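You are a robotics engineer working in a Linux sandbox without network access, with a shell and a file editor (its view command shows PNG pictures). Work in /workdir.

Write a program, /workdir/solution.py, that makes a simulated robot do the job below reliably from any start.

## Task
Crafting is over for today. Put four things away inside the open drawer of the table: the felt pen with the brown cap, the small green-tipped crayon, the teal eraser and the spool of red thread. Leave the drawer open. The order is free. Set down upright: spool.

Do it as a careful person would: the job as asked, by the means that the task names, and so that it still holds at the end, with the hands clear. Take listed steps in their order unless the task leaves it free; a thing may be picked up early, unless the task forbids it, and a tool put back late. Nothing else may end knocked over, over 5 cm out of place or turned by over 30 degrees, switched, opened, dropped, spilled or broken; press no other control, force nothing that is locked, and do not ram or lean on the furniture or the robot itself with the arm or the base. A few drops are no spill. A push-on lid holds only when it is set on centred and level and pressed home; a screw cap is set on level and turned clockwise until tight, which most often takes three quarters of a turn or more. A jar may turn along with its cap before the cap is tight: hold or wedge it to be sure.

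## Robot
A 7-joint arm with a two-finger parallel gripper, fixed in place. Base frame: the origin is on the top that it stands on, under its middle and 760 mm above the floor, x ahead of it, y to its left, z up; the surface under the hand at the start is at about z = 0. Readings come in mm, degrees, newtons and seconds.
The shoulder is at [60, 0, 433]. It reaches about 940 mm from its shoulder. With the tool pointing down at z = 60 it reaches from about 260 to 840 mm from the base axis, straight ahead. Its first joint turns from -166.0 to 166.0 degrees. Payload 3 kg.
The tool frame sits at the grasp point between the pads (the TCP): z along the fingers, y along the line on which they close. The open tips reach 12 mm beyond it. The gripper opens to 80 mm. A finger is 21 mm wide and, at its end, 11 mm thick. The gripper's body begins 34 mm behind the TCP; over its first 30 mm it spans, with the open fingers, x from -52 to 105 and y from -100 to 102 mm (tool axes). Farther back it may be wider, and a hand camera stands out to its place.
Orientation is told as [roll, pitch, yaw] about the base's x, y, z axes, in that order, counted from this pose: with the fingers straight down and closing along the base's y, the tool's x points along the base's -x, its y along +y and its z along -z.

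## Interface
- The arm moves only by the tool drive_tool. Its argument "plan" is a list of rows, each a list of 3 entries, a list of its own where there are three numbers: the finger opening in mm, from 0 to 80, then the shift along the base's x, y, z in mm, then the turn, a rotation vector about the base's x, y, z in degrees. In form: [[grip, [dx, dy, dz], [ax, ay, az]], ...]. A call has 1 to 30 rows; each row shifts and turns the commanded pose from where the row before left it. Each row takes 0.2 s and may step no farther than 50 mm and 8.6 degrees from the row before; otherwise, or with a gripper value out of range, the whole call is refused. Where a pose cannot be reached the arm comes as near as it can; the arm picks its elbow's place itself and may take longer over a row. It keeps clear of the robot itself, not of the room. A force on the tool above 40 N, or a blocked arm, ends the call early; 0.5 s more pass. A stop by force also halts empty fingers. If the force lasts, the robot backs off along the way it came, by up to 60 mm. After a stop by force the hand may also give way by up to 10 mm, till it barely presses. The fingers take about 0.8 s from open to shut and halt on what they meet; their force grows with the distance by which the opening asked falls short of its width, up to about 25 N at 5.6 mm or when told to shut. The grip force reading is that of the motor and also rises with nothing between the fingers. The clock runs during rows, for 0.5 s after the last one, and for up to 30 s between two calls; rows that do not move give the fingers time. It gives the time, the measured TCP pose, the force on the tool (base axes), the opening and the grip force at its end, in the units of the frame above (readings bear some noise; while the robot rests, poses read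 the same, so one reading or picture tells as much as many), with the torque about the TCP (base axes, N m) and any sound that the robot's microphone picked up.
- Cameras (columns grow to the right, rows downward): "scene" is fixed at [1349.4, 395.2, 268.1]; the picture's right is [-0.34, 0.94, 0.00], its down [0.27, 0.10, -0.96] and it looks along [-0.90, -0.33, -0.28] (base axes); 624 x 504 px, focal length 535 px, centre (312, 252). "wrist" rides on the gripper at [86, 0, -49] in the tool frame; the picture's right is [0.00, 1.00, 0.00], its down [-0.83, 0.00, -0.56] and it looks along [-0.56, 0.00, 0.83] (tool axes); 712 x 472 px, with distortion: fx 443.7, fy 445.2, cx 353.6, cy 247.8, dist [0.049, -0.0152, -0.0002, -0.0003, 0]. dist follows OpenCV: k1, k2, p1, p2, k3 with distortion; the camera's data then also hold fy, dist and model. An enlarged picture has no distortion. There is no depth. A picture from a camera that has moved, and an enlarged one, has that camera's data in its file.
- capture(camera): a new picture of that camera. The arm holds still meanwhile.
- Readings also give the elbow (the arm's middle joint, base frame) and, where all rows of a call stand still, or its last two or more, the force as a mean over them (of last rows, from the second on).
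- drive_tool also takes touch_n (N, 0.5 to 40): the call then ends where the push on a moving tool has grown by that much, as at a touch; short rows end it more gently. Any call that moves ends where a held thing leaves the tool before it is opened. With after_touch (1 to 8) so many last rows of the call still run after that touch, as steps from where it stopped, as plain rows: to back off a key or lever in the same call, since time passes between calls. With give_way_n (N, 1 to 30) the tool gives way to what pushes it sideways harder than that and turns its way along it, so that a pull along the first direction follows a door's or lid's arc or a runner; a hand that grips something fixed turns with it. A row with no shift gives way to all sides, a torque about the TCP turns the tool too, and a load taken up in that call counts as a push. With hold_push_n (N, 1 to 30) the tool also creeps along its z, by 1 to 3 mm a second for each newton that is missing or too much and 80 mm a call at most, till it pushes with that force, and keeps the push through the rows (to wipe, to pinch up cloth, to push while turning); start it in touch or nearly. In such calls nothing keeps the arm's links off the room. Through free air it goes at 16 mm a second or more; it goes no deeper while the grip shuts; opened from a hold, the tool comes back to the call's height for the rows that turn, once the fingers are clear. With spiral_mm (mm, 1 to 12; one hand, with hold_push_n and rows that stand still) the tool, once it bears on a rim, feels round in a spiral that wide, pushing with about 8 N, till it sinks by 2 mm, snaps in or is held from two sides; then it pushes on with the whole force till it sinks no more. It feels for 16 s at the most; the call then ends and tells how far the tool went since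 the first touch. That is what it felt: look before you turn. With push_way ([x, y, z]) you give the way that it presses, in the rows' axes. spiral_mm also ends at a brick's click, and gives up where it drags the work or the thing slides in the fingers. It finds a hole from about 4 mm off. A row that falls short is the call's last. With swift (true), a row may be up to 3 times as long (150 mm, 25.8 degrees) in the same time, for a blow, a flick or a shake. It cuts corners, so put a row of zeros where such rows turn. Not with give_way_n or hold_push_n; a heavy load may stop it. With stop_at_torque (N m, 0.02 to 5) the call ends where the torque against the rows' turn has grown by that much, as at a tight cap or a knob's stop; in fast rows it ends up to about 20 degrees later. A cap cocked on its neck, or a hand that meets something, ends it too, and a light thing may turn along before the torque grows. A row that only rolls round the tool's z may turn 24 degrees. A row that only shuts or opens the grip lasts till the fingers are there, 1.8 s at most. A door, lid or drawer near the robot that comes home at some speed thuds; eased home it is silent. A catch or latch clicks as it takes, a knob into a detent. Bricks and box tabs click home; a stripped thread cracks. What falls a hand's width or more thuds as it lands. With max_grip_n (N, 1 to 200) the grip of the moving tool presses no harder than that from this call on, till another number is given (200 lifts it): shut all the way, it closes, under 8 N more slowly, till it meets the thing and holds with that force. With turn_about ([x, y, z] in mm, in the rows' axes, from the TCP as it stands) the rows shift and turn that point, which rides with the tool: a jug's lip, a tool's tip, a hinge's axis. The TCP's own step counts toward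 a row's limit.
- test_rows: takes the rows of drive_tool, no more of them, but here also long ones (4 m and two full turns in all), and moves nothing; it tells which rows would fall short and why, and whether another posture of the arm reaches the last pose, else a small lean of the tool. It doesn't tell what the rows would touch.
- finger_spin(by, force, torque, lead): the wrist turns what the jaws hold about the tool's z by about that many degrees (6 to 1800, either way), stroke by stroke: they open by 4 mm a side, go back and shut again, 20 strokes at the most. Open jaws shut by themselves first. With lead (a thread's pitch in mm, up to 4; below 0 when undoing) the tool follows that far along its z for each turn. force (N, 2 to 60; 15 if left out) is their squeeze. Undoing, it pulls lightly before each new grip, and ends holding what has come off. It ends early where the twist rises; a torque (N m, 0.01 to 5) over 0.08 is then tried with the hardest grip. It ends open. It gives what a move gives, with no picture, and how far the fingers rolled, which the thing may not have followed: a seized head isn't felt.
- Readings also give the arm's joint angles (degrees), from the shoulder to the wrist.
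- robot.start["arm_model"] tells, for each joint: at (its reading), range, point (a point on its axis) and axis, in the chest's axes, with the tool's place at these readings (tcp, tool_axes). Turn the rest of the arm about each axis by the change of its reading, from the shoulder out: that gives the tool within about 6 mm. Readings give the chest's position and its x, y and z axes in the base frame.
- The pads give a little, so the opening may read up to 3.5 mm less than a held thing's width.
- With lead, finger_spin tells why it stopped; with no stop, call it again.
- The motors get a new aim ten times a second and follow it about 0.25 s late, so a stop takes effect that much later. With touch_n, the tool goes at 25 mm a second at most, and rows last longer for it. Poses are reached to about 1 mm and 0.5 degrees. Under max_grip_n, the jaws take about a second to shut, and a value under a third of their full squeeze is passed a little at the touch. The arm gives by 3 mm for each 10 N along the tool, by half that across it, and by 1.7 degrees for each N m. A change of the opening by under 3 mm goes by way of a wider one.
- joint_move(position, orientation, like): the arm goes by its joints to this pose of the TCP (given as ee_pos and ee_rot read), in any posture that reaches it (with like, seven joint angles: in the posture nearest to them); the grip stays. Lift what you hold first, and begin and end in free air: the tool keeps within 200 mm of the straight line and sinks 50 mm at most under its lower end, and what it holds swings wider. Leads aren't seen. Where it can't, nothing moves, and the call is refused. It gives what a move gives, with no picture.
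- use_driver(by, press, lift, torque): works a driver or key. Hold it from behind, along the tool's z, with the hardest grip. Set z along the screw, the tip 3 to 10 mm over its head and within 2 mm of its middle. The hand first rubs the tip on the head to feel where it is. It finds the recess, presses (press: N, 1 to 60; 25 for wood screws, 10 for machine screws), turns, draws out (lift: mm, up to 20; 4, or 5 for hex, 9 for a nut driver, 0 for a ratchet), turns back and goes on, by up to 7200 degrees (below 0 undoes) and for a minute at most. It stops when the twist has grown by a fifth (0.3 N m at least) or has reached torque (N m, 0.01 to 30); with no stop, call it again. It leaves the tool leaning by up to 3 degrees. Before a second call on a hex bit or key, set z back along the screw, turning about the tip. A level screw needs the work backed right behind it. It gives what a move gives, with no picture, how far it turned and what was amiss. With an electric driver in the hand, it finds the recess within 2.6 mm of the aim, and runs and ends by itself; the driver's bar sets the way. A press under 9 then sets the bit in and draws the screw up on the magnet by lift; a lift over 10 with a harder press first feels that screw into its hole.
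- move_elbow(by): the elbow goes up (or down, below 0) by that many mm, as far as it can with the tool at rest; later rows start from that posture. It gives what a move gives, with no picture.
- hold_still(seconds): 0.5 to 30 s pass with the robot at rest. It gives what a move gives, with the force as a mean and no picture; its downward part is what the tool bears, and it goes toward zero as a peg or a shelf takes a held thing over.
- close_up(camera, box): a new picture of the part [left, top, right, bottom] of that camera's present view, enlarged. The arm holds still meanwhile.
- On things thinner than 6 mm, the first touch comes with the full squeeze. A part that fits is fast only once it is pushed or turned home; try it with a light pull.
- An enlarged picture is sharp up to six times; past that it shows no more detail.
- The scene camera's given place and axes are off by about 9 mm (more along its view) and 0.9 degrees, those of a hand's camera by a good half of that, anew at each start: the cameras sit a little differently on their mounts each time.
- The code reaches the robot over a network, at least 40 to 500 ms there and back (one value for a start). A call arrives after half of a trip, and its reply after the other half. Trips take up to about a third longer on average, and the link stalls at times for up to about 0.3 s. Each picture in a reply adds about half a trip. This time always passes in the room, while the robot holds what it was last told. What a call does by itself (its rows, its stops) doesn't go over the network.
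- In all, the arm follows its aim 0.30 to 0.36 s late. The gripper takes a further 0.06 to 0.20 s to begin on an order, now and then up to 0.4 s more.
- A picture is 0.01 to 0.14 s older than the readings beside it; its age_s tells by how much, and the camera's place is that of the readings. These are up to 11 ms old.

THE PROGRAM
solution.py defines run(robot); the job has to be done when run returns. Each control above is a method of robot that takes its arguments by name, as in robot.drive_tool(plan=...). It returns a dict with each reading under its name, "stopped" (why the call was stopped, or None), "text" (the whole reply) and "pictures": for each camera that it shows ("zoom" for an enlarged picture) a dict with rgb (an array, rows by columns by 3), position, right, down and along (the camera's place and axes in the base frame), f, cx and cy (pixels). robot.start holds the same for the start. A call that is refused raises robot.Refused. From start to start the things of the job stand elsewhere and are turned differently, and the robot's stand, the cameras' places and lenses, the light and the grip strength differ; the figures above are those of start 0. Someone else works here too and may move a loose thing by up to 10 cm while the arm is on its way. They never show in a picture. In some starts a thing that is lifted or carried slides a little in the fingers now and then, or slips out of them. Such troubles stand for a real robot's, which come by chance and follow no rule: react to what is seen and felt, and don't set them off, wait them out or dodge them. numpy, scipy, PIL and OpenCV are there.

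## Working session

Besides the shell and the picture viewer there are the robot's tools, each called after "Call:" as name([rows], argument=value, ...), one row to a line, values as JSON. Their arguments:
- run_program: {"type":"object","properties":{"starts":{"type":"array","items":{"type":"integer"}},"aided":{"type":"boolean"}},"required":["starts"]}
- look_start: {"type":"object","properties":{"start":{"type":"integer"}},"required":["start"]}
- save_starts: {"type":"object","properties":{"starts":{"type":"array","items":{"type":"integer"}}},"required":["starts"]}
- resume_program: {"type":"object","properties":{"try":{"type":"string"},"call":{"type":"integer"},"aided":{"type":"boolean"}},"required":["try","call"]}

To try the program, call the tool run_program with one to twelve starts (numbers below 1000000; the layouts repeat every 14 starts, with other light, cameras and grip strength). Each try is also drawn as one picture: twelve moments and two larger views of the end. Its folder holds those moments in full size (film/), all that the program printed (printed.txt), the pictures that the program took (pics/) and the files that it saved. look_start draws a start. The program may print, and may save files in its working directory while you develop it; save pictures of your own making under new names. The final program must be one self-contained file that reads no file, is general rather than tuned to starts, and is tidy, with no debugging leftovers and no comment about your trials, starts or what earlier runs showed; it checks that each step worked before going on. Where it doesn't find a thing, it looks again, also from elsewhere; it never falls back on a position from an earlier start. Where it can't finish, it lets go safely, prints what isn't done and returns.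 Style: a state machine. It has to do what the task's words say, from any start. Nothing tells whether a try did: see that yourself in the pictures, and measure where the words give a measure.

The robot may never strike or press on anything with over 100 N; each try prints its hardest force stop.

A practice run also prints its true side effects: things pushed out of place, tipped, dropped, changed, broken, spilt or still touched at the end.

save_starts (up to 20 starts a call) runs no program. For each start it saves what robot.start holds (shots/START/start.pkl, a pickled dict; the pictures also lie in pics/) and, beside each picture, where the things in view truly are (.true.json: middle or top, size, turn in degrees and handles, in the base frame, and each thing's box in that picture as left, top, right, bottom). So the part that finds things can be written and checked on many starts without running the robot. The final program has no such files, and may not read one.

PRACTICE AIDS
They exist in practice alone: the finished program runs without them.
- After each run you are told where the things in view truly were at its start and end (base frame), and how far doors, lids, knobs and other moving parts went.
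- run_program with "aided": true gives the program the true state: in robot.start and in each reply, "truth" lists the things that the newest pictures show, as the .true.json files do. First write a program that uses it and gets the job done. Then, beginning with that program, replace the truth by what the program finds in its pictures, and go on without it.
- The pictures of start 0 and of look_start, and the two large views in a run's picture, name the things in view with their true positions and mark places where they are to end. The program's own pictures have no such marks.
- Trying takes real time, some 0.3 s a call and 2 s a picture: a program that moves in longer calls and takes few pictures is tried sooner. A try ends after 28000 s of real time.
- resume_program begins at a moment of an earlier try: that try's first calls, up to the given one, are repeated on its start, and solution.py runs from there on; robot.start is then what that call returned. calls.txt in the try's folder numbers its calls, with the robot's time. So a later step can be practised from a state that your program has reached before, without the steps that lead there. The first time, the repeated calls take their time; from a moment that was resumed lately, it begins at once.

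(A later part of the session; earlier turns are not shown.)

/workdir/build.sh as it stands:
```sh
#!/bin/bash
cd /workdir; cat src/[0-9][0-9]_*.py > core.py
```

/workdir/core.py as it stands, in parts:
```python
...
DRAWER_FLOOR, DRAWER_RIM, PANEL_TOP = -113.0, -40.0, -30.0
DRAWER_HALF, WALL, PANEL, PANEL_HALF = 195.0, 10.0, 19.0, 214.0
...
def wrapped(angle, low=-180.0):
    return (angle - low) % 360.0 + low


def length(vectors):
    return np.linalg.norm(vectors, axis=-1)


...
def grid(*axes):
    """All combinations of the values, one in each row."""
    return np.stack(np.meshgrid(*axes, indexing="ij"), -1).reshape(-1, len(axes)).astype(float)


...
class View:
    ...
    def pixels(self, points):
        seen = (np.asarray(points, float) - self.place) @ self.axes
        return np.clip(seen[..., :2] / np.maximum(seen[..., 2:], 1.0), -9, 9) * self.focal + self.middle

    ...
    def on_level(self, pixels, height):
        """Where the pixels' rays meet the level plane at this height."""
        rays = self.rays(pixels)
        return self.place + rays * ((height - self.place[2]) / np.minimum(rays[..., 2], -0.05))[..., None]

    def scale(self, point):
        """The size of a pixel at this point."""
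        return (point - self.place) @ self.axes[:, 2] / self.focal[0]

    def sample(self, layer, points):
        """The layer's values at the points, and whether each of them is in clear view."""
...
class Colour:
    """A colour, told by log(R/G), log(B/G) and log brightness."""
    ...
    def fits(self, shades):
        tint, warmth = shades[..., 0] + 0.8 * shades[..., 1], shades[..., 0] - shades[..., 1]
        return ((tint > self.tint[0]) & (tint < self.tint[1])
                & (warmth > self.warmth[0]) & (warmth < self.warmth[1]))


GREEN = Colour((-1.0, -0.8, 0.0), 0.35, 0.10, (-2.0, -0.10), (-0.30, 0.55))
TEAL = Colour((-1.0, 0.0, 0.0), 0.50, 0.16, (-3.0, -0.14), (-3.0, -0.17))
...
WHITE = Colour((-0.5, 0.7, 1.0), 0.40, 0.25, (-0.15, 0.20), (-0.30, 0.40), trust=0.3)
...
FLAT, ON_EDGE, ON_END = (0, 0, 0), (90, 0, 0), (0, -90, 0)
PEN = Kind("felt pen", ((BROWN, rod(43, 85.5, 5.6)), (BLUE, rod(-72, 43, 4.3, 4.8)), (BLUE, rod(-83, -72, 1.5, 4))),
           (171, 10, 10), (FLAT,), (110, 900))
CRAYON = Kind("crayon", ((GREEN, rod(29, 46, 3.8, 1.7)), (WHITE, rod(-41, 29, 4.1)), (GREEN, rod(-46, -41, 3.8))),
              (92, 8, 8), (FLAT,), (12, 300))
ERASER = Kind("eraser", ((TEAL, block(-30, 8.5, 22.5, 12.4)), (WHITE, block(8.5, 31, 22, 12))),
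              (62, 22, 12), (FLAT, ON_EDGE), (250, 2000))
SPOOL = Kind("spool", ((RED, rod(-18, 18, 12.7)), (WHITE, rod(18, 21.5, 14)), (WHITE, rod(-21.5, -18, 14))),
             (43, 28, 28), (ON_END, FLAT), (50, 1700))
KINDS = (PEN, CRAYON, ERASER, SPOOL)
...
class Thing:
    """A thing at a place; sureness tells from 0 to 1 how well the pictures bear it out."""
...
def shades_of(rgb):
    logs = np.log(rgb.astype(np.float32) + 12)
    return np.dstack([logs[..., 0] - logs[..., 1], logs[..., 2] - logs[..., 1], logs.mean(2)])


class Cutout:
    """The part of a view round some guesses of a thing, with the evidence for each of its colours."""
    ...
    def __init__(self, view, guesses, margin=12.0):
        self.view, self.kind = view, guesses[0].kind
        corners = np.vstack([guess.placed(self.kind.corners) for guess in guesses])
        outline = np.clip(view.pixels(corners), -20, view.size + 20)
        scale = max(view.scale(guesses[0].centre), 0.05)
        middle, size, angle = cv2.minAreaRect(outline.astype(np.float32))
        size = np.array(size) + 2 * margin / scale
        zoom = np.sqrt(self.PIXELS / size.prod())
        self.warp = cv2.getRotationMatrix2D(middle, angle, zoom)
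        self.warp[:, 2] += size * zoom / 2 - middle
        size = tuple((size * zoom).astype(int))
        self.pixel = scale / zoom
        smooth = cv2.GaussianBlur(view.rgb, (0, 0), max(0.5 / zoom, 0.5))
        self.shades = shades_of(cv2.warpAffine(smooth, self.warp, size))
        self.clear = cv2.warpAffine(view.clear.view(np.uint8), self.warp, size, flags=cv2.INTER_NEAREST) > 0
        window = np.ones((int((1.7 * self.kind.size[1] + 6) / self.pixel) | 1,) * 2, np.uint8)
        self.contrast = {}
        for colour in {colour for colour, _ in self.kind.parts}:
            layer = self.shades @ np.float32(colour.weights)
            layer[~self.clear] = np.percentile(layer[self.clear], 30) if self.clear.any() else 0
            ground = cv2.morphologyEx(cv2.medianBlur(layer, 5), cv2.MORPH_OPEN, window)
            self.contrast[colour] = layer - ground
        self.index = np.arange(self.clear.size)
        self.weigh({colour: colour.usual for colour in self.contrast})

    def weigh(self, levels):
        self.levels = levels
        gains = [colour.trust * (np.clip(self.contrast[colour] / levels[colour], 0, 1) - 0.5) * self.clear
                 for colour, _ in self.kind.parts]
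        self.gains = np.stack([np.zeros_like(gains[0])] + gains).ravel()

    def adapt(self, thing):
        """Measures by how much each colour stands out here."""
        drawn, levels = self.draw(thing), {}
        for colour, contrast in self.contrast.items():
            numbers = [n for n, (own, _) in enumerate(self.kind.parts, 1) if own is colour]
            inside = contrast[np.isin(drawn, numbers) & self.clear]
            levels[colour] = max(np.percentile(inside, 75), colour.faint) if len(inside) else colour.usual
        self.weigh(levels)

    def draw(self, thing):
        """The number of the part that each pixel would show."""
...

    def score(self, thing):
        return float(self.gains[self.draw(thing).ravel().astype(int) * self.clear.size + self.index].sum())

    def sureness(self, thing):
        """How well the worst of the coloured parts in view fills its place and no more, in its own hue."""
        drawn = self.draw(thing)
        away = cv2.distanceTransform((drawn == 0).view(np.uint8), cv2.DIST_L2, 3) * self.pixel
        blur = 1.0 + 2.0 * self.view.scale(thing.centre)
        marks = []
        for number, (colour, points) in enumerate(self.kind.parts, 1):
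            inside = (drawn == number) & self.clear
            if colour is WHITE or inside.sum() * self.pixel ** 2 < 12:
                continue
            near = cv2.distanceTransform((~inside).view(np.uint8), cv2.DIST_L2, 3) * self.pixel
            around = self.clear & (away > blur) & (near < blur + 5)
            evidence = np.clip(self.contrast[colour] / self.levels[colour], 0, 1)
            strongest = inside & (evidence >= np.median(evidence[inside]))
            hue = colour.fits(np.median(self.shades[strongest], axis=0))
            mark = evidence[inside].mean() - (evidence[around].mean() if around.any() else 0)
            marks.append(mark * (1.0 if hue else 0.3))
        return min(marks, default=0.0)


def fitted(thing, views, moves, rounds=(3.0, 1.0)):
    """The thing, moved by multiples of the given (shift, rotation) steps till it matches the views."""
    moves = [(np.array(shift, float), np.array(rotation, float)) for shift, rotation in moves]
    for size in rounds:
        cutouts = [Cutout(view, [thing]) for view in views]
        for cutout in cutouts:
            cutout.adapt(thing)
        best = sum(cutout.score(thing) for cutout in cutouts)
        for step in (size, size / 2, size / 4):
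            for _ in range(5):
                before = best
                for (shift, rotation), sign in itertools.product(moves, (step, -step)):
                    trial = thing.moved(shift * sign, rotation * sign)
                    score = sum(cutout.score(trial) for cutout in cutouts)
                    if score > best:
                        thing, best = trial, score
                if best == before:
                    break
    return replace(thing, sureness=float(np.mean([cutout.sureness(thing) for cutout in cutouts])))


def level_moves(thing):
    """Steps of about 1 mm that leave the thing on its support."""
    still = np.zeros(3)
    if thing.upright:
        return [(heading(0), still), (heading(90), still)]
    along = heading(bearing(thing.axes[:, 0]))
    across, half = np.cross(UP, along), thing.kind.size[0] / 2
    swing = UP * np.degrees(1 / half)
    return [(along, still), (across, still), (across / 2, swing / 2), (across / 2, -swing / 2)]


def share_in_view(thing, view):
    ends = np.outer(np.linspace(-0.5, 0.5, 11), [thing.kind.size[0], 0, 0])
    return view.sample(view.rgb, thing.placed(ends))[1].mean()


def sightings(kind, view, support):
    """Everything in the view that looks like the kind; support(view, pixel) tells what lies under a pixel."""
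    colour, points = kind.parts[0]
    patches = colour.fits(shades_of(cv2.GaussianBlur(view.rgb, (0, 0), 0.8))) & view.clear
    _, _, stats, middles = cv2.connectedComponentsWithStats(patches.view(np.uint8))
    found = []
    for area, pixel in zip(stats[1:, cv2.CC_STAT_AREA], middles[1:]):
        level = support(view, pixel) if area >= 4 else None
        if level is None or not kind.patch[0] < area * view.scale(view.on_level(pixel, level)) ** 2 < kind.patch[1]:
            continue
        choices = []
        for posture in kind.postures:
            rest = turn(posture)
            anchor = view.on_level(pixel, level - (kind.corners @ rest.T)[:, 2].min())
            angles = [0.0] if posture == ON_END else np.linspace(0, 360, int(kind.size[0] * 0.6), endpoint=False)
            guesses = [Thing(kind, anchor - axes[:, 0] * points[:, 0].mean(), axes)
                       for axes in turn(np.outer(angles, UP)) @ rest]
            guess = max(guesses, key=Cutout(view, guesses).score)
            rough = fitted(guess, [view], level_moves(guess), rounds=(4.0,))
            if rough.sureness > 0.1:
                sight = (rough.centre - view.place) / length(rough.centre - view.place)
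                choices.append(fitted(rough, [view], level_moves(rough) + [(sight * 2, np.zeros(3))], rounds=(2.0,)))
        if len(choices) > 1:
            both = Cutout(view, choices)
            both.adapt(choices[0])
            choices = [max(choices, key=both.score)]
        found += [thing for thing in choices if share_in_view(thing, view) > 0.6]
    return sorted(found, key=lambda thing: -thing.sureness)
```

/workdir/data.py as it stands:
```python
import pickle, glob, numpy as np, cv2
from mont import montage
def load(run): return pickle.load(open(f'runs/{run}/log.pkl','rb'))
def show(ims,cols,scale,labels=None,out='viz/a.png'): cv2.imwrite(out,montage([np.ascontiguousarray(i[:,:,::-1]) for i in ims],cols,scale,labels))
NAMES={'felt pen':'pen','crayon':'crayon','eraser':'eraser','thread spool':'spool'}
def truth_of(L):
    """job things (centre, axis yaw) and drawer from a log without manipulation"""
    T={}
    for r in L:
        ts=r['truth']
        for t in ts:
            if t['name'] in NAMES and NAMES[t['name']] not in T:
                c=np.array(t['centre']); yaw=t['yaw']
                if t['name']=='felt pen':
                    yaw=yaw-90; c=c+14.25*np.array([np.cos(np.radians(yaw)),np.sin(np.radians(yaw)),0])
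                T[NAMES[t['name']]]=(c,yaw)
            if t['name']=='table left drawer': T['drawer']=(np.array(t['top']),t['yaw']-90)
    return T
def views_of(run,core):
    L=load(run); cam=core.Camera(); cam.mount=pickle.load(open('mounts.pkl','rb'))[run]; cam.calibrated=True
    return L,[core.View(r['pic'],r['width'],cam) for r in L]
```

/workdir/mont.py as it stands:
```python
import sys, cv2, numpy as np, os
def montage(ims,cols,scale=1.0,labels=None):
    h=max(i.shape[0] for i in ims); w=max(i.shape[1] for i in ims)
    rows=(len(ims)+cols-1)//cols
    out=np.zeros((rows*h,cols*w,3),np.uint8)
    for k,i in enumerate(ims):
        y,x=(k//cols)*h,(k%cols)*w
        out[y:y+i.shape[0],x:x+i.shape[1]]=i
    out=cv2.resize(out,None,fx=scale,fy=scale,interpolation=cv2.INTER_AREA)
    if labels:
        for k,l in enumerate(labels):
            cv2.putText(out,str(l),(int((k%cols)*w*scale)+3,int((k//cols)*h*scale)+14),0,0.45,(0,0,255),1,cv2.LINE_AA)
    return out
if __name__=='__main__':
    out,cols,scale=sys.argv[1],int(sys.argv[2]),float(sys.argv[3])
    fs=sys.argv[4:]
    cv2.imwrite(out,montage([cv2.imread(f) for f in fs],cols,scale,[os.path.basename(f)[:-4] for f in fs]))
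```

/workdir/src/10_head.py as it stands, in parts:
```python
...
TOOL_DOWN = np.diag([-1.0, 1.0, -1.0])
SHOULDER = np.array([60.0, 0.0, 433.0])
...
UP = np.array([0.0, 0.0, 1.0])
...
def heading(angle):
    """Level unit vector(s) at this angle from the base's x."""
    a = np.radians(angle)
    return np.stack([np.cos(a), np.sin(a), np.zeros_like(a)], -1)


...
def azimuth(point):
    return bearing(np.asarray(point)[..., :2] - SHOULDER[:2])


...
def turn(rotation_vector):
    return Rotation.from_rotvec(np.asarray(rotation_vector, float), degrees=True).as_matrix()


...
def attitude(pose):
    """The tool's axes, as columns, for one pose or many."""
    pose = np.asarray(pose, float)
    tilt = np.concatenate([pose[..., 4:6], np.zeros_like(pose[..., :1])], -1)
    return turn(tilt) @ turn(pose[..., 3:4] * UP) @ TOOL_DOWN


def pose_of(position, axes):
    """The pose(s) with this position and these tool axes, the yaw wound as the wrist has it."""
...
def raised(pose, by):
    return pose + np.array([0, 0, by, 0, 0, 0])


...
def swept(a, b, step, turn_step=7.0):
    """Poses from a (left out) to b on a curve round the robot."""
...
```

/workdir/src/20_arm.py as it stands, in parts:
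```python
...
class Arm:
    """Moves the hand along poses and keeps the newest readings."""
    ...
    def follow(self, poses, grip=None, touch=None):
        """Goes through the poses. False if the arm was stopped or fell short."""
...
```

```bash
cd /workdir && cat src/10_head.py src/20_arm.py > solution.py && cat >> solution.py <<'E'

def run(robot):
    np.set_printoptions(precision=0,suppress=True,linewidth=200)
    arm=Arm(robot)
    print(robot.start['arm_model'])
    def st(tag):
        r=arm.reading; print(tag,r['clock'],arm.pose,np.array(r['joint angles']),np.array(r['elbow']),r['stopped'])
    def survey(az,k):
        pitch=(28,8)[k%2]
        return pose_of(SHOULDER*[1,1,0]+380*heading(az)+430*UP,turn(az*UP)@turn([0,pitch,0])@TOOL_DOWN)
    st('start')
    def jm(p):
        q=list(robot.start['joint angles']); az=float(azimuth(p)); q[0]=az; q[2]=q[4]=0; q[6]=az-p[3]
        rot=Rotation.from_matrix(attitude(p)@TOOL_DOWN).as_euler('xyz',degrees=True)
        try:
            arm.reading=robot.joint_move(position=p[:3].tolist(),orientation=rot.tolist(),like=q); arm.aim=p
        except robot.Refused as e: print('refused',e)
    for k,az in enumerate(np.arange(-110,111,44.)):
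        jm(survey(az,k)); st('jm')
    print(arm.reading['text'])
    for p in ([400,300,200,37,0,0],[400,-200,150,0,0,0],[300,300,150,170,0,0],[330,-20,150,-90,0,0],[330,-20,60,-90,0,0],[650,200,150,-80,0,0],[400,0,150,100,0,0]):
        p=np.array(p,float); arm.follow(swept(arm.aim,p,45)); st('sw')
    jm(p); st('jm')
    arm.follow([raised(p,10)]); st('sw')
E
```

```text
(no output)
```

Call:
run_program(starts=[11])

```text
start 11: the program ran to its end; ended at 51 s after 16 calls; force stops 0; side effects: none; picture: runs/009_start11/film.png
truly, at the start (base frame, mm): felt pen middle [613.0, 251.0, 21.0], turned 53.0 degrees; table left drawer top [250.0, -200.0, -113.0], turned 0.0 degrees; crayon middle [552.0, 116.0, 4.0], turned -3.0 degrees; eraser middle [334.0, 57.0, 6.0], turned -40.0 degrees; thread spool middle [544.0, 71.0, 22.0], turned 95.0 degrees; card fence middle [550.0, 250.0, 16.0], turned -36.0 degrees; bamboo board middle [566.0, 311.0, 8.0], turned -7.0 degrees; pen cap middle [676.0, 204.0, 22.0], turned 53.0 degrees; art brush middle [133.0, 262.0, 5.0], turned 4.0 degrees; art brush middle [145.0, 292.0, 5.0], turned 1.0 degrees; foam egg middle [335.0, 502.0, 27.0], turned -70.0 degrees
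truly, at the end (base frame, mm): felt pen middle [613.0, 251.0, 21.0], turned 53.0 degrees; table left drawer top [250.0, -200.0, -113.0], turned 0.0 degrees; crayon middle [552.0, 116.0, 4.0], turned -3.0 degrees; eraser middle [334.0, 57.0, 6.0], turned -40.0 degrees; thread spool middle [544.0, 71.0, 22.0], turned 95.0 degrees; card fence middle [550.0, 250.0, 16.0], turned -36.0 degrees; left table drawer middle [250.0, -213.0, -90.0], slid to 310.0 (shut 0.0, open 310.0); crayon middle [362.0, -245.0, -109.0], turned -23.0 degrees; pen cap middle [676.0, 204.0, 22.0], turned 53.0 degrees; bamboo board middle [566.0, 311.0, 8.0], turned -7.0 degrees; art brush middle [133.0, 262.0, 5.0], turned 4.0 degrees; art brush middle [145.0, 292.0, 5.0], turned 1.0 degrees; sponge middle [60.0, 190.0, 16.0]; crayon middle [192.0, -273.0, -109.0], turned 24.0 degrees
truly, parts that move: left table drawer slides from 0 (shut) to 310 (open) mm: 310 at the start, 310 to 310 on the way, 310 at the end; wire stand turns from 0 (shut) to 125 (open) degrees: -0 at the start, -0 to -0 on the way, -0 at the end; right table drawer slides from 0 (shut) to 310 (open) mm: 0 at the start, 0 to 0 on the way, 0 at the end; glue gun trigger turns from 0 (shut) to 24 (open) degrees: -0 at the start, -0 to -0 on the way, -0 at the end
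': [[60.0, 0.0, 0.0], [60.0, 0.0, 0.0], [41.1, -6.1, 315.4], [118.3, 22.6, 320.6], [379.0, 118.9, 43.1], [379.0, 118.9, 43.1], [461.6, 149.2, -63.9]], 'axis': [[0.0, 0.0, 1.0], [-0.3091, 0.951, 0.0], [-0.0598, -0.0194, 0.998], [-0.3488, 0.9372, -0.0026], [0.5102, 0.1875, -0.8394], [-0.345, 0.9386, 0.0], [-0.0001, -0.0001, -1.0]], 'slides': [False, False, False, False, False, False, False], 'tcp': [461.6, 149.2, -163.9], 'tool_axes': [[-1.0, 0.0001, 0.0001], [0.0001, 1.0, -0.0001], [-0.0001, -0.0001, -1.0]]}
start 0.0 [462. 149. 269.  -0.   0.  -0.] [ 18.  -4.   2. 151.   0.  33.  20.] [118.  24. 754.] None
jm 4.6 [ -70. -357.  430. -110.   26.  -10.] [-108.  -11.   -2.  128.   -0.   90.    0.] [ 52. -21. 760.] None
jm 6.8 [ 215. -347.  430.  -66.    7.    3.] [-66. -25.   0. 143.  -0.  70.   0.] [ 39.  52. 754.] None
jm 9.0 [ 412. -142.  430.  -22.   10.   26.] [-25. -11.   3. 128.   0.  90.  -0.] [ 84.  -5. 761.] None
jm 11.3 [412. 143. 430.  22.  -3.   7.] [ 20. -25.   2. 143.   1.  70.  -0.] [  4. -15. 756.] None
jm 13.5 [214. 348. 430.  66. -26.  11.] [ 63. -11.   3. 128.   0.  90.  -0.] [ 66.  21. 759.] None
jm 15.7 [-70. 357. 430. 110.  -8.  -3.] [108. -24.   2. 142.   1.  70.  -1.] [ 75. -59. 757.] None
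clock: 15.7
ee_pos: [-70.5, 357.0, 429.6]
ee_rot: [0.0, 8.1, 110.1]
contact_force: [0.4, -0.5, -0.4]
ft_torque: [0.01, 0.0, 0.01]
gripper_width: 79.8
grasp_force: 0.1
joint angles: [107.7, -24.4, 2.2, 142.4, 0.9, 70.1, -0.9]
elbow: [74.7, -59.1, 757.4]
chest position: [-0.0, 0.1, 433.1]
chest axes: [[1.0, 0.0001, 0.0], [-0.0001, 1.0, 0.0], [0.0, 0.0, 1.0]]
sw 19.3 [401. 300. 201.  37.  -0.   0.] [ 69.  12. -26. 146.  13.  24.  -5.] [144. 116. 725.] None
sw 22.7 [ 399. -200.  150.    0.    0.    0.] [ 11.  18. -33. 153.  40.  15. -60.] [228. -11. 712.] None
sw 28.5 [300. 300. 152. 170.  -0.   0.] [  48.   13.    3.  157.   -4.   10. -116.] [157. 115. 724.] None
sw 37.8 [329. -19. 152. -90.   0.   0.] [ 54.   8. -40. 171.  64.   6.  41.] [167.  55. 739.] None
sw 39.2 [330. -20.  61. -90.   0.  -0.] [ 44.  36. -26. 154. 114.  16.  -2.] [258. 146. 648.] None
sw 42.0 [649. 201. 151. -80.   0.   0.] [ 56.  47. -39. 107.  44.  42.  72.] [255. 199. 603.] None
sw 48.0 [400.   1. 151. 100.   0.  -0.] [  11.    9.   -8.  165.   14.    6. -110.] [190.  16. 731.] None
jm 50.1 [400.   0. 150. 100.   0.   0.] [-23.  10.  16. 164. -24.   7. -82.] [194. -31. 730.] None
sw 51.0 [400.   0. 160. 100.   0.   0.] [-26.   8.  21. 165. -19.   9. -86.] [180. -28. 735.] None
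```

```bash
cd /workdir && python3 - <<'E'
import re
s=open('src/40_things.py').read()
a=s.index('    def sureness(self, thing):'); b=s.index('def fitted(')
s=s[:a]+'''    def sureness(self, thing):
        """How well the worst of the parts in view fills its place and no more, in its own hue."""
        drawn = self.draw(thing)
        blur = 1.0 + 2.0 * self.view.scale(thing.centre)
        marks, whites_fit = [], True
        for number, (colour, _) in enumerate(self.kind.parts, 1):
            inside = (drawn == number) & self.clear
            if inside.sum() * self.pixel ** 2 < 12:
                continue
            evidence = np.clip(self.contrast[colour] / self.levels[colour], 0, 1)
            hue = colour.fits(np.median(self.shades[inside & (evidence >= np.median(evidence[inside]))], axis=0))
            if colour is WHITE:
                whites_fit &= hue or inside.sum() * self.pixel ** 2 < 150
                continue
            around = self.clear & (self.distance(inside) < blur + 5) & (self.distance(self.own(drawn, colour)) > blur)
            spill = np.percentile(evidence[around], 80) if around.any() else 0.0
            marks.append((evidence[inside].mean() - spill) * hue)
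        return min(marks, default=0.0) * (1.0 if whites_fit else 0.3)

    def own(self, drawn, colour):
        return np.isin(drawn, [number for number, part in enumerate(self.kind.parts, 1) if part[0] is colour])

    def distance(self, mask):
        return cv2.distanceTransform((~mask).view(np.uint8), cv2.DIST_L2, 3) * self.pixel


'''+s[b:]
s=s.replace('''            numbers = [n for n, (own, _) in enumerate(self.kind.parts, 1) if own is colour]
            inside = contrast[np.isin(drawn, numbers) & self.clear]
''','''            inside = contrast[self.own(drawn, colour) & self.clear]
''')
a=s.index('def sightings(')
s=s[:a]+'''def sightings(kind, view, supports):
    """Everything in the view that looks like the kind; supports(view, pixel) tells what it may lie on."""
    colour, points = kind.parts[0]
    patches = colour.fits(shades_of(cv2.GaussianBlur(view.rgb, (0, 0), 0.8))) & view.clear
    _, _, stats, middles = cv2.connectedComponentsWithStats(patches.view(np.uint8))
    found = []
    for area, pixel in zip(stats[1:, cv2.CC_STAT_AREA], middles[1:]):
        for level, posture in itertools.product(supports(view, pixel) if area >= 4 else [], kind.postures):
            rest = turn(posture)
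            anchor = view.on_level(pixel, level - (kind.corners @ rest.T)[:, 2].min())
            if not kind.patch[0] < area * view.scale(anchor) ** 2 < kind.patch[1]:
                continue
            angles = [0.0] if posture == ON_END else np.linspace(0, 360, int(kind.size[0] * 0.6), endpoint=False)
            guesses = [Thing(kind, anchor - axes[:, 0] * points[:, 0].mean(), axes)
                       for axes in turn(np.outer(angles, UP)) @ rest]
            guess = max(guesses, key=Cutout(view, guesses).score)
            rough = fitted(guess, [view], level_moves(guess), rounds=(4.0,))
            if rough.sureness > 0.05:
                found.append(fitted(rough, [view], level_moves(rough), rounds=(1.5,)))
    return sorted((thing for thing in found if thing.sureness > 0.12 and share_in_view(thing, view) > 0.9),
                  key=lambda thing: -thing.sureness)


def crossing(things, views):
    """Where the lines of sight to the things meet, and by how much they miss each other."""
    ways = [(thing.centre - view.place) / length(thing.centre - view.place) for thing, view in zip(things, views)]
    across = np.array([np.eye(3) - np.outer(way, way) for way in ways])
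    places = np.array([view.place for view in views])
    point = np.linalg.lstsq(across.sum(0), np.einsum("nij,nj->i", across, places), rcond=None)[0]
    return point, length(np.einsum("nij,nj->ni", across, point - places)).sum()
'''
open('src/40_things.py','w').write(s)
E
cat > evaldet.py <<'E'
import core, sys, time
from core import *
from data import *
from multiprocessing import Pool
cv2.setNumThreads(1)
K={'pen':PEN,'crayon':CRAYON,'eraser':ERASER,'spool':SPOOL}
def one(s):
    L,V=views_of(f'007_start{s}',core); T=truth_of(L); out=[]
    dc,dy=T['drawer']
    def support(view,px):
        p=view.on_level(px,15.); r=[]
        if (p-dc)@heading(dy)<-65 and length(p[:2])<950: r.append(0.)
        q=view.on_level(px,-100.)-dc
        if (p-dc)@heading(dy)>-95 and abs(q@heading(dy+90))<200 and q@heading(dy)<150: r.append(-113.)
        return r
    for i,(r,v) in enumerate(zip(L,V)):
        for n,k in K.items():
            t=time.time(); S=sightings(k,v,support); dt=time.time()-t
            c,yaw=T[n]; tt=Thing(k,c,turn(yaw*UP)@turn(k.postures[0])); vis=share_in_view(tt,v)
            hit=None; 
            for x in S:
                ray=(c-v.place)/length(c-v.place); e=x.centre-c; lat=length(e-ray*(e@ray))
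                ang=np.degrees(np.arccos(min(1,abs(x.axes[:,0]@tt.axes[:,0]))))
                if lat<25:
                    if hit is None: hit=(x.sureness,lat,e[2],ang,x.axes[2,2]<0.5 and n=='eraser')
                else: out.append(('fp',n,s,i,x.sureness,np.round(x.centre),round(lat),round(ang)))
            if vis>0.95: out.append(('tp',n,s,i,r['tag'],hit,dt,c))
    return out
if __name__=='__main__':
    t=time.time()
    with Pool(2) as p: R=sum(p.map(one,(0,1,2,3,4,5,6,7,8,9,11,13),1),[])
    pickle.dump(R,open('det.pkl','wb')); np.set_printoptions(precision=2,suppress=True,linewidth=200)
    for n in K:
        for grp in ('survey','close'):
            X=[r for r in R if r[0]=='tp' and r[1]==n and (r[4]=='survey')==(grp=='survey')]
            H=np.array([r[5] for r in X if r[5]],float)
            print(n,grp,len(X),'miss',[(r[2],r[3]) for r in X if not r[5]],'sure',np.percentile(H[:,0],[0,10,50]),'lat',np.percentile(H[:,1],[50,90,100]),'lowz',(H[:,2]<-50).sum(),'ang>10',(H[:,3]>10).sum(),'edge',H[:,4].sum(),'t %.2f'%np.mean([r[6] for r in X]))
        F=sorted([r for r in R if r[0]=='fp' and r[1]==n],key=lambda r:-r[4])
        print('   fp',len(F),[(r[2],r[3],round(float(r[4]),2),r[7]) for r in F[:8]])
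    print(time.time()-t)
E
cat > showdet.py <<'E'
import core,sys
from core import *
from data import *
R=pickle.load(open('det.pkl','rb'))
ims=[];lab=[];cache={}
def add(s,i,c,l):
    if s not in cache: cache[s]=views_of(f'007_start{s}',core)[1]
    v=cache[s][i]; p=v.pixels(c); k=65/v.scale(c)
    im=cv2.getRectSubPix(v.rgb,(int(2*k),int(2*k)),tuple(map(float,p))); im=cv2.resize(im,(140,140))
    ims.append(im); lab.append(f'{s}/{i} {l}')
for n,k in (('pen',4),('crayon',8),('spool',8),('eraser',4)):
    for r in sorted([r for r in R if r[0]=='fp' and r[1]==n],key=lambda r:-r[4])[:k]: add(r[2],r[3],r[5],f'F{n[0]} {r[4]:.2f}')
for n,k in (('pen',6),('crayon',12),('spool',12),('eraser',6)):
    for r in sorted([r for r in R if r[0]=='tp' and r[1]==n],key=lambda r:r[5][0] if r[5] else 0)[:k]: add(r[2],r[3],r[7],f'T{n[0]} {r[5][0] if r[5] else 0:.2f}')
show(ims,12,1.0,lab)
E
./build.sh && python3 evaldet.py && python3 showdet.py
```

```text
pen survey 27 miss [] sure [0.52 0.56 0.62] lat [1.51 2.55 3.43] lowz 0 ang>10 0 edge 0.0 t 0.33
pen close 12 miss [] sure [0.63 0.69 0.71] lat [2.82 3.92 4.8 ] lowz 0 ang>10 0 edge 0.0 t 0.19
   fp 0 []
crayon survey 45 miss [(3, 1), (8, 7), (9, 4)] sure [0.32 0.36 0.58] lat [1.08 2.14 3.2 ] lowz 0 ang>10 0 edge 0.0 t 0.85
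crayon close 42 miss [(0, 14), (9, 16)] sure [0.26 0.43 0.59] lat [ 0.96  1.99 12.03] lowz 0 ang>10 1 edge 0.0 t 0.51
   fp 31 [(13, 6, 0.78, 5), (8, 10, 0.72, 63), (6, 0, 0.33, 81), (13, 10, 0.3, 8), (11, 3, 0.28, 34), (11, 3, 0.27, 34), (13, 2, 0.27, 86), (11, 3, 0.26, 33)]
eraser survey 36 miss [] sure [0.59 0.67 0.72] lat [1.37 2.31 3.28] lowz 0 ang>10 0 edge 11.0 t 0.23
eraser close 45 miss [(7, 14), (8, 14)] sure [0.6  0.64 0.75] lat [1.04 1.67 4.51] lowz 0 ang>10 1 edge 0.0 t 0.20
   fp 9 [(13, 6, 0.57, 88), (9, 16, 0.48, 16), (13, 6, 0.47, 62), (1, 9, 0.4, 87), (6, 7, 0.39, 11), (13, 8, 0.16, 80), (1, 10, 0.16, 82), (1, 8, 0.13, 90)]
spool survey 44 miss [(3, 2), (4, 3), (4, 4)] sure [0.55 0.59 0.63] lat [1.32 2.15 2.55] lowz 0 ang>10 0 edge 0.0 t 0.28
spool close 43 miss [(0, 13), (0, 17), (1, 13), (3, 13), (4, 13), (5, 13), (6, 13), (6, 15), (7, 13), (8, 11), (11, 17), (13, 11), (13, 13)] sure [0.56 0.63 0.69] lat [1.13 2.   2.53] lowz 0 ang>10 0 edge 0.0 t 0.17
   fp 165 [(9, 7, 0.85, 90), (8, 9, 0.85, 90), (5, 7, 0.83, 90), (4, 7, 0.83, 90), (7, 7, 0.83, 90), (6, 7, 0.83, 90), (1, 9, 0.82, 90), (9, 9, 0.82, 90)]
129.30464148521423
```

View /workdir/viz/a.png

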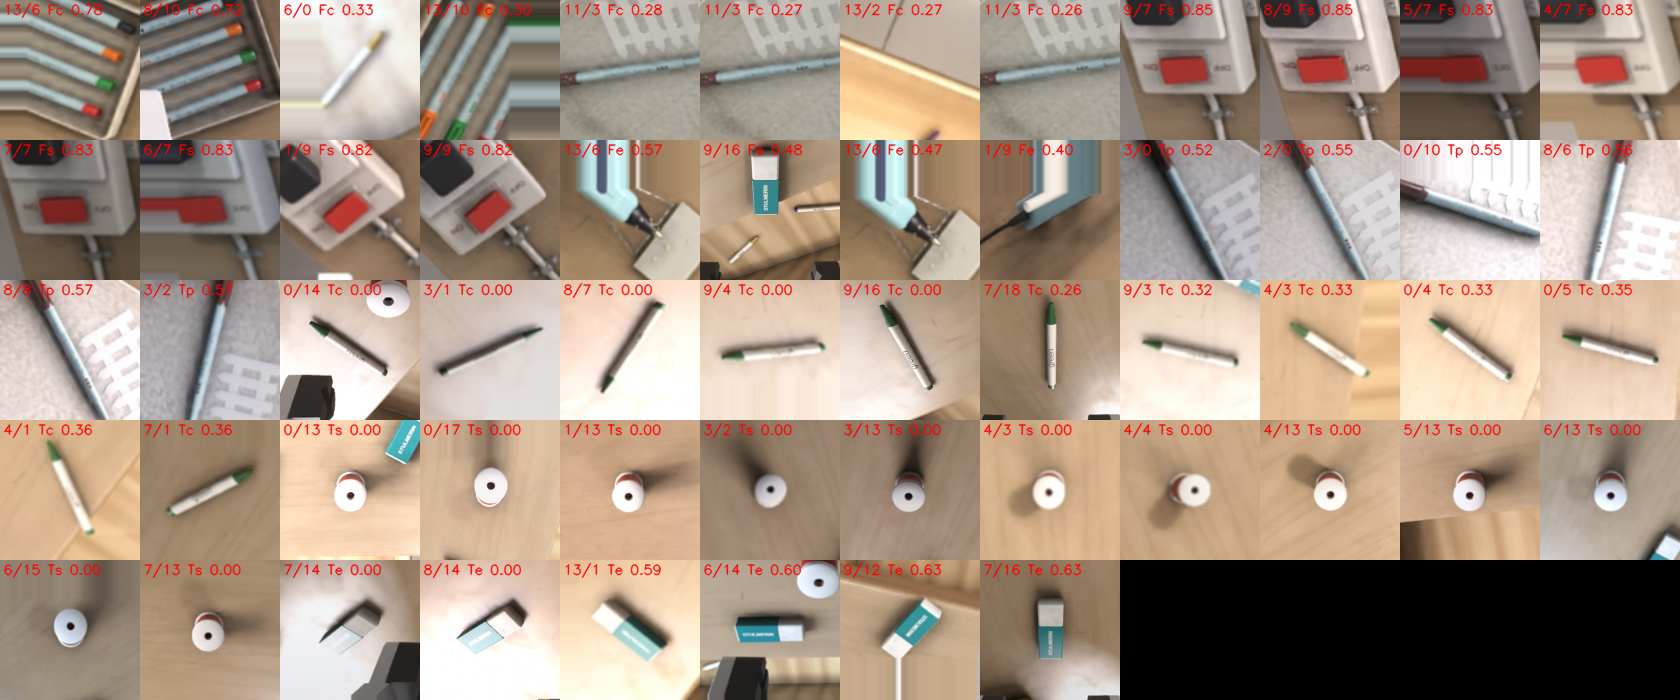

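```bash
cd /workdir && cat > dbg.py <<'E'
import core
from core import *
from data import *
np.set_printoptions(precision=2,suppress=True,linewidth=200)
def explain(t,v):
    c=Cutout(v,[t]); c.adapt(t); drawn=c.draw(t); blur=1+2*v.scale(t.centre); out=[]
    for number,(colour,_) in enumerate(t.kind.parts,1):
        inside=(drawn==number)&c.clear
        if inside.sum()*c.pixel**2<12: out.append('-'); continue
        ev=np.clip(c.contrast[colour]/c.levels[colour],0,1)
        sh=np.median(c.shades[inside&(ev>=np.median(ev[inside]))],axis=0)
        around=c.clear&(c.distance(inside)<blur+5)&(c.distance(c.own(drawn,colour))>blur)
        out.append('lvl %.2f in %.2f spill %.2f tint %.2f warm %.2f br %.1f %s'%(c.levels[colour],ev[inside].mean(),np.percentile(ev[around],80) if around.any() else 0,sh[0]+.8*sh[1],sh[0]-sh[1],sh[2],'ok' if colour.fits(sh) else 'HUE'))
    return ' | '.join(out)
E
python3 - <<'E'
from dbg import *
for s,i in ((3,1),(8,7),(9,4),(0,14),(9,16),(7,18),(9,3),(4,3)):
    L,V=views_of(f'007_start{s}',core); T=truth_of(L); c,yaw=T['crayon']; v=V[i]
    ts=[fitted(t,[v],level_moves(t)) for t in (Thing(CRAYON,c,turn((yaw+k)*UP)) for k in (0,180))]
    t=ts[0]
    print(s,i,'%.2f'%t.sureness,explain(t,v))
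for s,i in ((6,0),(11,3),(13,2)):
    R=[r for r in pickle.load(open('det.pkl','rb')) if r[:4]==('fp','crayon',s,i)]
    L,V=views_of(f'007_start{s}',core); v=V[i]
    t=sightings(CRAYON,v,lambda *a:[R[0][5][2]-4]); t=[x for x in t if length(x.centre-R[0][5])<5][0]
    print('FP',s,i,'%.2f'%t.sureness,explain(t,v))
E
```

```text
3 1 0.57 lvl 0.32 in 0.67 spill 0.04 tint -0.30 warm 0.04 br 4.4 ok | lvl 0.25 in 0.13 spill 1.00 tint 0.02 warm 0.06 br 5.3 ok | lvl 0.32 in 0.62 spill 0.04 tint -0.28 warm 0.12 br 4.1 ok
8 7 0.53 lvl 0.38 in 0.65 spill 0.04 tint -0.40 warm 0.16 br 4.2 ok | lvl 0.25 in 0.15 spill 1.00 tint 0.02 warm 0.12 br 5.3 ok | lvl 0.38 in 0.59 spill 0.06 tint -0.33 warm 0.18 br 4.3 ok
9 4 0.37 lvl 0.53 in 0.75 spill 0.03 tint -0.55 warm 0.12 br 4.3 ok | lvl 0.25 in 0.41 spill 1.00 tint 0.00 warm 0.05 br 5.5 ok | lvl 0.53 in 0.39 spill 0.03 tint -0.27 warm 0.11 br 4.8 ok
0 14 0.40 lvl 0.60 in 0.80 spill 0.03 tint -0.56 warm 0.09 br 4.1 ok | lvl 0.25 in 0.25 spill 1.00 tint 0.02 warm 0.08 br 5.4 ok | lvl 0.60 in 0.42 spill 0.03 tint -0.39 warm 0.16 br 4.2 ok
9 16 0.49 lvl 0.65 in 0.87 spill 0.05 tint -0.62 warm 0.06 br 4.1 ok | lvl 0.25 in 0.38 spill 1.00 tint 0.01 warm 0.07 br 5.4 ok | lvl 0.65 in 0.52 spill 0.04 tint -0.50 warm 0.09 br 4.4 ok
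7 18 0.27 lvl 0.72 in 0.86 spill 0.03 tint -0.72 warm 0.00 br 4.4 ok | lvl 0.77 in 0.70 spill 0.45 tint 0.01 warm 0.09 br 5.5 ok | lvl 0.72 in 0.29 spill 0.03 tint -0.29 warm 0.15 br 4.6 ok
9 3 0.35 lvl 0.43 in 0.74 spill 0.03 tint -0.46 warm 0.13 br 4.4 ok | lvl 0.25 in 0.25 spill 1.00 tint -0.00 warm 0.05 br 5.5 ok | lvl 0.43 in 0.39 spill 0.04 tint -0.20 warm 0.13 br 4.8 ok
4 3 0.34 lvl 0.48 in 0.81 spill 0.03 tint -0.51 warm 0.16 br 4.7 ok | lvl 0.70 in 0.85 spill 0.25 tint -0.02 warm 0.04 br 5.6 ok | lvl 0.48 in 0.36 spill 0.03 tint -0.27 warm 0.23 br 5.1 ok
FP 6 0 0.33 lvl 0.22 in 0.75 spill 0.06 tint -0.21 warm 0.47 br 5.1 ok | lvl 0.25 in 0.44 spill 0.81 tint -0.02 warm -0.03 br 5.5 ok | lvl 0.22 in 0.51 spill 0.18 tint -0.11 warm 0.15 br 5.5 ok
FP 11 3 0.28 lvl 0.10 in 0.69 spill 0.32 tint -0.10 warm -0.12 br 5.2 ok | lvl 0.46 in 0.72 spill 0.55 tint -0.10 warm -0.12 br 5.2 ok | lvl 0.10 in 0.84 spill 0.57 tint -0.11 warm -0.12 br 5.1 ok
FP 13 2 0.27 lvl 0.10 in 0.72 spill 0.23 tint -0.11 warm 0.18 br 5.5 ok | lvl 0.47 in 0.71 spill 0.87 tint -0.11 warm 0.20 br 5.5 ok | lvl 0.10 in 0.69 spill 0.42 tint -0.11 warm 0.20 br 5.5 ok
```

```bash
cd /workdir && python3 - <<'E'
s=open('src/40_things.py').read()
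s=s.replace('''    def score(self, thing):
        return float(self.gains[self.draw(thing).ravel().astype(int) * self.clear.size + self.index].sum())
''','''    def part_scores(self, thing):
        drawn = self.draw(thing).ravel()
        covered = np.flatnonzero(drawn)
        parts = drawn[covered] - 1
        return np.bincount(parts, self.gains[parts, covered], len(self.kind.parts))

    def score(self, thing):
        return self.part_scores(thing).sum()
''')
s=s.replace('''        self.index = np.arange(self.clear.size)
''','')
s=s.replace('''        gains = [colour.trust * (np.clip(self.contrast[colour] / levels[colour], 0, 1) - 0.5) * self.clear
                 for colour, _ in self.kind.parts]
        self.gains = np.stack([np.zeros_like(gains[0])] + gains).ravel()
''','''        self.gains = np.array([(colour.trust * (self.evidence(colour) - 0.5) * self.clear).ravel()
                               for colour, _ in self.kind.parts])

    def evidence(self, colour):
        return np.clip(self.contrast[colour] / self.levels[colour], 0, 1)
''')
s=s.replace("evidence = np.clip(self.contrast[colour] / self.levels[colour], 0, 1)\n            hue","evidence = self.evidence(colour)\n            hue")
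s=s.replace('''            guess = max(guesses, key=Cutout(view, guesses).score)
            rough = fitted(guess, [view], level_moves(guess), rounds=(4.0,))
            if rough.sureness > 0.05:
                found.append(fitted(rough, [view], level_moves(rough), rounds=(1.5,)))
    return sorted((thing for thing in found if thing.sureness > 0.12 and share_in_view(thing, view) > 0.9),
''','''            cutout = Cutout(view, guesses)
            scores = np.array([cutout.part_scores(guess) for guess in guesses])
            coloured = [own is not WHITE for own, _ in kind.parts]
            tries = [guesses[n] for n in {scores.sum(1).argmax(), scores[:, coloured].sum(1).argmax()}]
            rough = surest(fitted(guess, [view], level_moves(guess), rounds=(4.0,)) for guess in tries)
            if rough.sureness > 0.05:
                found.append(fitted(rough, [view], level_moves(rough), rounds=(1.5,)))
    return sorted((thing for thing in found if thing.sureness > 0.12 and share_in_view(thing, view) == 1),
''')
s=s.replace('''def level_moves(''','''def surest(things):
    return max(things, key=lambda thing: thing.sureness, default=None)


def level_moves(''')
s=s.replace("(ON_END, FLAT), (50, 1700))","(ON_END, FLAT), (20, 1700))")
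s=s.replace("GREEN = Colour((-1.0, -0.8, 0.0), 0.35, 0.10, (-2.0, -0.10), (-0.30, 0.55))","GREEN = Colour((-1.0, -0.8, 0.0), 0.35, 0.16, (-2.0, -0.11), (-0.30, 0.42))")
s+='''

def agreed(seen):
    """The things on which two views agree, with their heights, from a list of (thing, view)."""
    found = []
    for pair in itertools.combinations(sorted(seen, key=lambda entry: -entry[0].sureness), 2):
        (a, b), views = zip(*pair)
        if length(views[0].place - views[1].place) < 60 or abs(a.axes[:, 0] @ b.axes[:, 0]) < 0.97:
            continue
        centre, miss = crossing((a, b), views)
        known = any(length(thing.centre - centre) < 12 and abs(thing.axes[2] @ a.axes[2]) > 0.9 for thing in found)
        if miss < 7 and length(centre - a.centre) < 60 and not known:
            found.append(fitted(replace(a, centre=centre), views, level_moves(a) + [(UP, np.zeros(3))]))
    return found
'''
open('src/40_things.py','w').write(s)
E
cat > src/50_drawer.py <<'E'


# ---------------------------------------------------------------- the drawer

@dataclass(frozen=True, eq=False)
class Drawer:
    """The open drawer. Its axes start at the table's edge: x out to the front panel, y to the left."""
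    origin: np.ndarray
    yaw: float
    depth: float = 237.0

    def placed(self, points):
        return self.origin + np.asarray(points, float) @ turn(self.yaw * UP).T

    def local(self, points):
        return (points - self.origin) @ turn(self.yaw * UP)

    @property
    def middle(self):
        return self.placed([(self.depth - WALL) / 2, 0, DRAWER_FLOOR])

    def over(self, points, margin=0.0):
        """Whether the points lie over the open part of the drawer's floor."""
        x, y, _ = np.moveaxis(self.local(points), -1, 0)
        return (x > margin) & (x < self.depth - WALL - margin) & (np.abs(y) < DRAWER_HALF - margin)

    def shows(self, points, eye, margin=0.0):
        """Whether points inside can be seen from there, past the walls and the table's edge."""
        def passing(height):
            return points + (eye - points) * ((height - points[..., 2]) / (eye - points)[..., 2])[..., None]
        return (self.over(passing(DRAWER_RIM), margin) & (self.local(passing(0.0))[..., 0] > margin)
                & (self.local(passing(PANEL_TOP))[..., 0] < self.depth - margin))

    def holds(self, thing):
        """Whether the thing is inside, with all of it below the rim."""
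        corners = self.local(thing.placed(thing.kind.corners))
        return bool(corners[:, 2].max() < DRAWER_RIM and corners[:, 2].min() > DRAWER_FLOOR - 15
                    and np.abs(corners[:, 1]).max() < DRAWER_HALF + 8 and corners[:, 0].max() < self.depth)

    def bears(self, thing):
        """Whether the thing lies at a height where the table or the drawer can bear it."""
        return self.holds(thing) or (-7 < thing.bottom < 23 and self.local(thing.centre)[0] < 10)

    def supports(self, view, pixel):
        """The heights of the surfaces on which a thing at this pixel may lie."""
        high, low = view.on_level(pixel, 15.0), view.on_level(pixel, DRAWER_FLOOR + 15)
        on_table = self.local(high)[0] < 15 and length(high[:2]) < 1000
        return [0.0] * bool(on_table) + [DRAWER_FLOOR] * bool(self.shows(low, view.place, -15))


def sketched_drawer(views):
    """The place where a drawer-sized piece of wood stands out over the room's floor."""
    step, reach = 8.0, 1280.0
    axis = np.arange(-reach, reach, step)
    plane = grid(axis, axis, [DRAWER_RIM]).reshape(len(axis), len(axis), 3)
    total, count = np.zeros((2, len(axis), len(axis)), np.float32)
    warmths = [shades_of(cv2.GaussianBlur(view.rgb, (0, 0), 2)) @ np.float32([1, -1, 0]) for view in views]
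    samples = np.concatenate([warmth[view.clear][::50] for warmth, view in zip(warmths, views)])
    wood = cv2.threshold(np.uint8(np.clip(samples * 200 + 60, 20, 200)), 0, 1, cv2.THRESH_OTSU)[0] / 200 - 0.3
    for view, warmth in zip(views, warmths):
        values, clear = view.sample(np.clip((warmth - wood) / 0.08, -1, 1), plane)
        clear &= (plane - view.place) @ view.axes[:, 2] > 0
        total += values * clear
        count += clear
    woodiness = total / np.maximum(count, 1)

    near = np.arange(-352.0, 353.0, step)
    best = (-np.inf, None)
    for yaw in np.arange(-180.0, 180.0, 3.0):
        x, y, _ = (grid(near, near, [0]) @ turn(yaw * UP)).T
        front = Drawer.depth + PANEL
        inside = (x > 0) & (x < front) & (np.abs(y) < DRAWER_HALF + WALL)
        beside = (x > 0) & (x < front + 50) & (np.abs(y) < DRAWER_HALF + WALL + 50) & ~inside
        behind = (x < 0) & (x > -50) & (np.abs(y) < 330)
        pattern = inside / inside.sum() - beside / beside.sum() + 0.5 * behind / behind.sum()
        match = cv2.filter2D(woodiness, -1, np.float32(pattern).reshape(len(near), -1), borderType=cv2.BORDER_CONSTANT)
        cell = np.unravel_index(match.argmax(), match.shape)
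        best = max(best, (match[cell], Drawer(plane[cell] * [1, 1, 0], yaw)), key=lambda entry: entry[0])
    return best[1]


def fitted_drawer(drawer, views, swing, shift):
    """The drawer with its edges laid on those in the views, and how clear the faintest of them is."""
    edges = []
    for view in views:
        shades = shades_of(cv2.GaussianBlur(view.rgb, (0, 0), 0.9)) * np.float32([2, 2, 1])
        slopes = np.dstack([cv2.Sobel(shades, -1, *order, scale=0.125) for order in ((1, 0), (0, 1))])
        edges.append(np.tanh(length(slopes) / 0.06))

    def lines(xs, ys, z, along):
        return np.moveaxis(grid(xs, ys, [z]).reshape(len(xs), len(ys), 3), along, 1)

    across, out = np.linspace(-185, 185, 40), np.linspace(25, drawer.depth - 25, 40)
    table = lines([-2.0], np.linspace(-320, 320, 40), -5.0, along=1)
    sides = lines(out, np.outer([-1, 1], [DRAWER_HALF, DRAWER_HALF + WALL]).ravel(), DRAWER_RIM, along=0)
    front = lines([drawer.depth, drawer.depth + PANEL], across, PANEL_TOP, along=1)
    shifts = np.linspace(-shift, shift, 41)
    results = []
    for yaw in drawer.yaw + np.linspace(-swing, swing, 21):
        trial, found, strengths = replace(drawer, yaw=yaw), [], []
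        for group, way in ((table, [1, 0, 0]), (sides, [0, 1, 0]), (front, [1, 0, 0])):
            points = trial.placed(group + np.outer(shifts, way)[:, None, None])
            values, clear = np.array([view.sample(edge, points) for view, edge in zip(views, edges)]).swapaxes(0, 1)
            strength = ((values * clear).sum((0, 3)) / np.maximum(clear.sum((0, 3)), 20)).mean(1)
            found.append(shifts[strength.argmax()])
            strengths.append(strength.max())
        results.append((Drawer(trial.placed([found[0], found[1], 0]), yaw, drawer.depth + found[2] - found[0]), strengths))
    drawer, strengths = max(results, key=lambda result: sum(result[1]))
    return drawer, min(strengths)
E
./build.sh; cat > evaldrawer.py <<'E'
import core, sys, time
from core import *
from data import *
from multiprocessing import Pool
cv2.setNumThreads(1); np.set_printoptions(precision=1,suppress=True,linewidth=200)
def one(s):
    L,V=views_of(f'007_start{s}',core); T=truth_of(L); dc,dy=T['drawer']
    true=Drawer((dc-80*heading(dy))*[1,1,0],dy)
    err=lambda d: np.array([*true.local(d.origin)[:2],wrapped(d.yaw-dy),d.depth-237])
    t=time.time(); d0=sketched_drawer(V[:11]); t0=time.time()-t
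    d1,q1=fitted_drawer(d0,V[:11],5,30); t1=time.time()-t
    d2,q2=fitted_drawer(d1,V[11:13],1.5,10)
    d3,q3=fitted_drawer(d1,V[:13],1.5,10)
    return f'{s} {err(d0)} {err(d1)} {q1:.2f} {err(d2)} {q2:.2f} {err(d3)} {q3:.2f} t {t0:.1f} {t1:.1f}'
if __name__=='__main__':
    with Pool(2) as p: print('\n'.join(p.map(one,(0,1,2,3,4,5,6,7,8,9,11,13),1)))
E
python3 evaldrawer.py
```

```text
0 [16.  2.  3.  0.] [ 1.   0.5  0.  -1.5] 0.74 [ 1. -1.  0. -2.] 0.67 [ 1.   9.5 -0.2 -2. ] 0.77 t 2.1 3.2
1 [10.   6.4  0.   0. ] [ 2.5 -2.6  0.  -3. ] 0.85 [ 1.5  4.4  0.1 -2.5] 0.68 [ 2.  -2.1  0.  -3. ] 0.80 t 1.8 2.8
2 [10.  10.6  0.   0. ] [ 2.5  0.1  0.  -3. ] 0.77 [ 1.5 -1.9  0.2 -2. ] 0.68 [ 2.  -0.9  0.  -2.5] 0.77 t 2.2 3.7
3 [27.   4.9  9.   0. ] [ 21.7  -5.9   4.  -13.5] 0.50 [ 17.3  -7.8   4.  -10. ] 0.47 [11.4  1.1  2.5 -9.5] 0.51 t 1.9 3.0
4 [4.3 4.9 0.  0. ] [ 1.3  1.9  0.  -3. ] 0.72 [-0.2 -0.1  0.1 -1. ] 0.69 [ 1.3  0.4  0.  -3. ] 0.71 t 1.9 3.0
5 [-335.1  853.5   42.     0. ] [-327.6  858.7   44.   -36. ] 0.28 [-328.2  844.5   42.5  -36. ] 0.00 [-326.8  858.6   44.5  -36.5] 0.28 t 2.0 3.2
6 [-267.2  887.4   57.     0. ] [-276.1  865.9   52.5    0. ] 0.22 [-274.6  851.9   51.     0. ] 0.00 [-286.8  868.6   51.8    3.5] 0.22 t 1.9 2.9
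7 [10.   9.2  0.   0. ] [ 4.  -1.3  0.  -6. ] 0.78 [ 2.  -1.8  0.  -2.5] 0.71 [ 2.5 -1.3  0.  -3. ] 0.79 t 2.1 3.1
8 [-416.  844.   78.    0.] [-428.9  847.8   73.5   -3. ] 0.30 [-422.5  835.2   72.    -3. ] 0.00 [-433.1  839.7   72.3    1.5] 0.31 t 2.6 3.6
9 [10.   9.2  0.   0. ] [ 2.5 -1.3  0.  -3. ] 0.79 [ 1.5  6.7  0.1 -1.5] 0.69 [ 2.  -1.8 -0.1 -2.5] 0.75 t 1.8 3.7
11 [  8. -10.   3.   0.] [ 0.5 -1.   0.  -1.5] 0.78 [-0.5 -2.   0.  -0.5] 0.68 [-0.  -1.5  0.  -1. ] 0.75 t 2.4 3.6
13 [4.3 6.4 0.  0. ] [ 2.8 -1.1  0.  -3. ] 0.74 [ 1.3 -1.6  0.1 -2. ] 0.73 [ 1.8 -1.1  0.  -2.5] 0.75 t 2.7 4.4
```

```bash
cd /workdir && python3 - <<'E'
from dbg import *
ims=[];lab=[]
for s in (0,1,3,5,6,8,11,13):
    L,V=views_of(f'007_start{s}',core); views=V[:11]
    axis=np.arange(-700,1100,5.); plane=grid(axis,axis-200,[-40]).reshape(len(axis),len(axis),3)
    tot=np.zeros(plane.shape); cnt=np.zeros(plane.shape[:2]); W=cnt.copy()
    warmths = [shades_of(cv2.GaussianBlur(view.rgb, (0, 0), 2)) @ np.float32([1, -1, 0]) for view in views]
    samples = np.concatenate([warmth[view.clear][::50] for warmth, view in zip(warmths, views)])
    wood = cv2.threshold(np.uint8(np.clip(samples * 200 + 60, 20, 200)), 0, 1, cv2.THRESH_OTSU)[0] / 200 - 0.3
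    for v,w in zip(views,warmths):
        val,c=v.sample(v.rgb,plane); tot+=val*c[...,None]; cnt+=c; W+=v.sample(np.clip((w-wood)/.08,-1,1),plane)[0]*c
    ims.append(np.uint8(tot/np.maximum(cnt,1)[...,None])); lab.append(f'{s} {wood:.2f}')
    ims.append(np.dstack([np.uint8(127+127*W/np.maximum(cnt,1))]*3)); lab.append('')
show(ims,4,1.0,lab)
E
```

```text
(no output)
```

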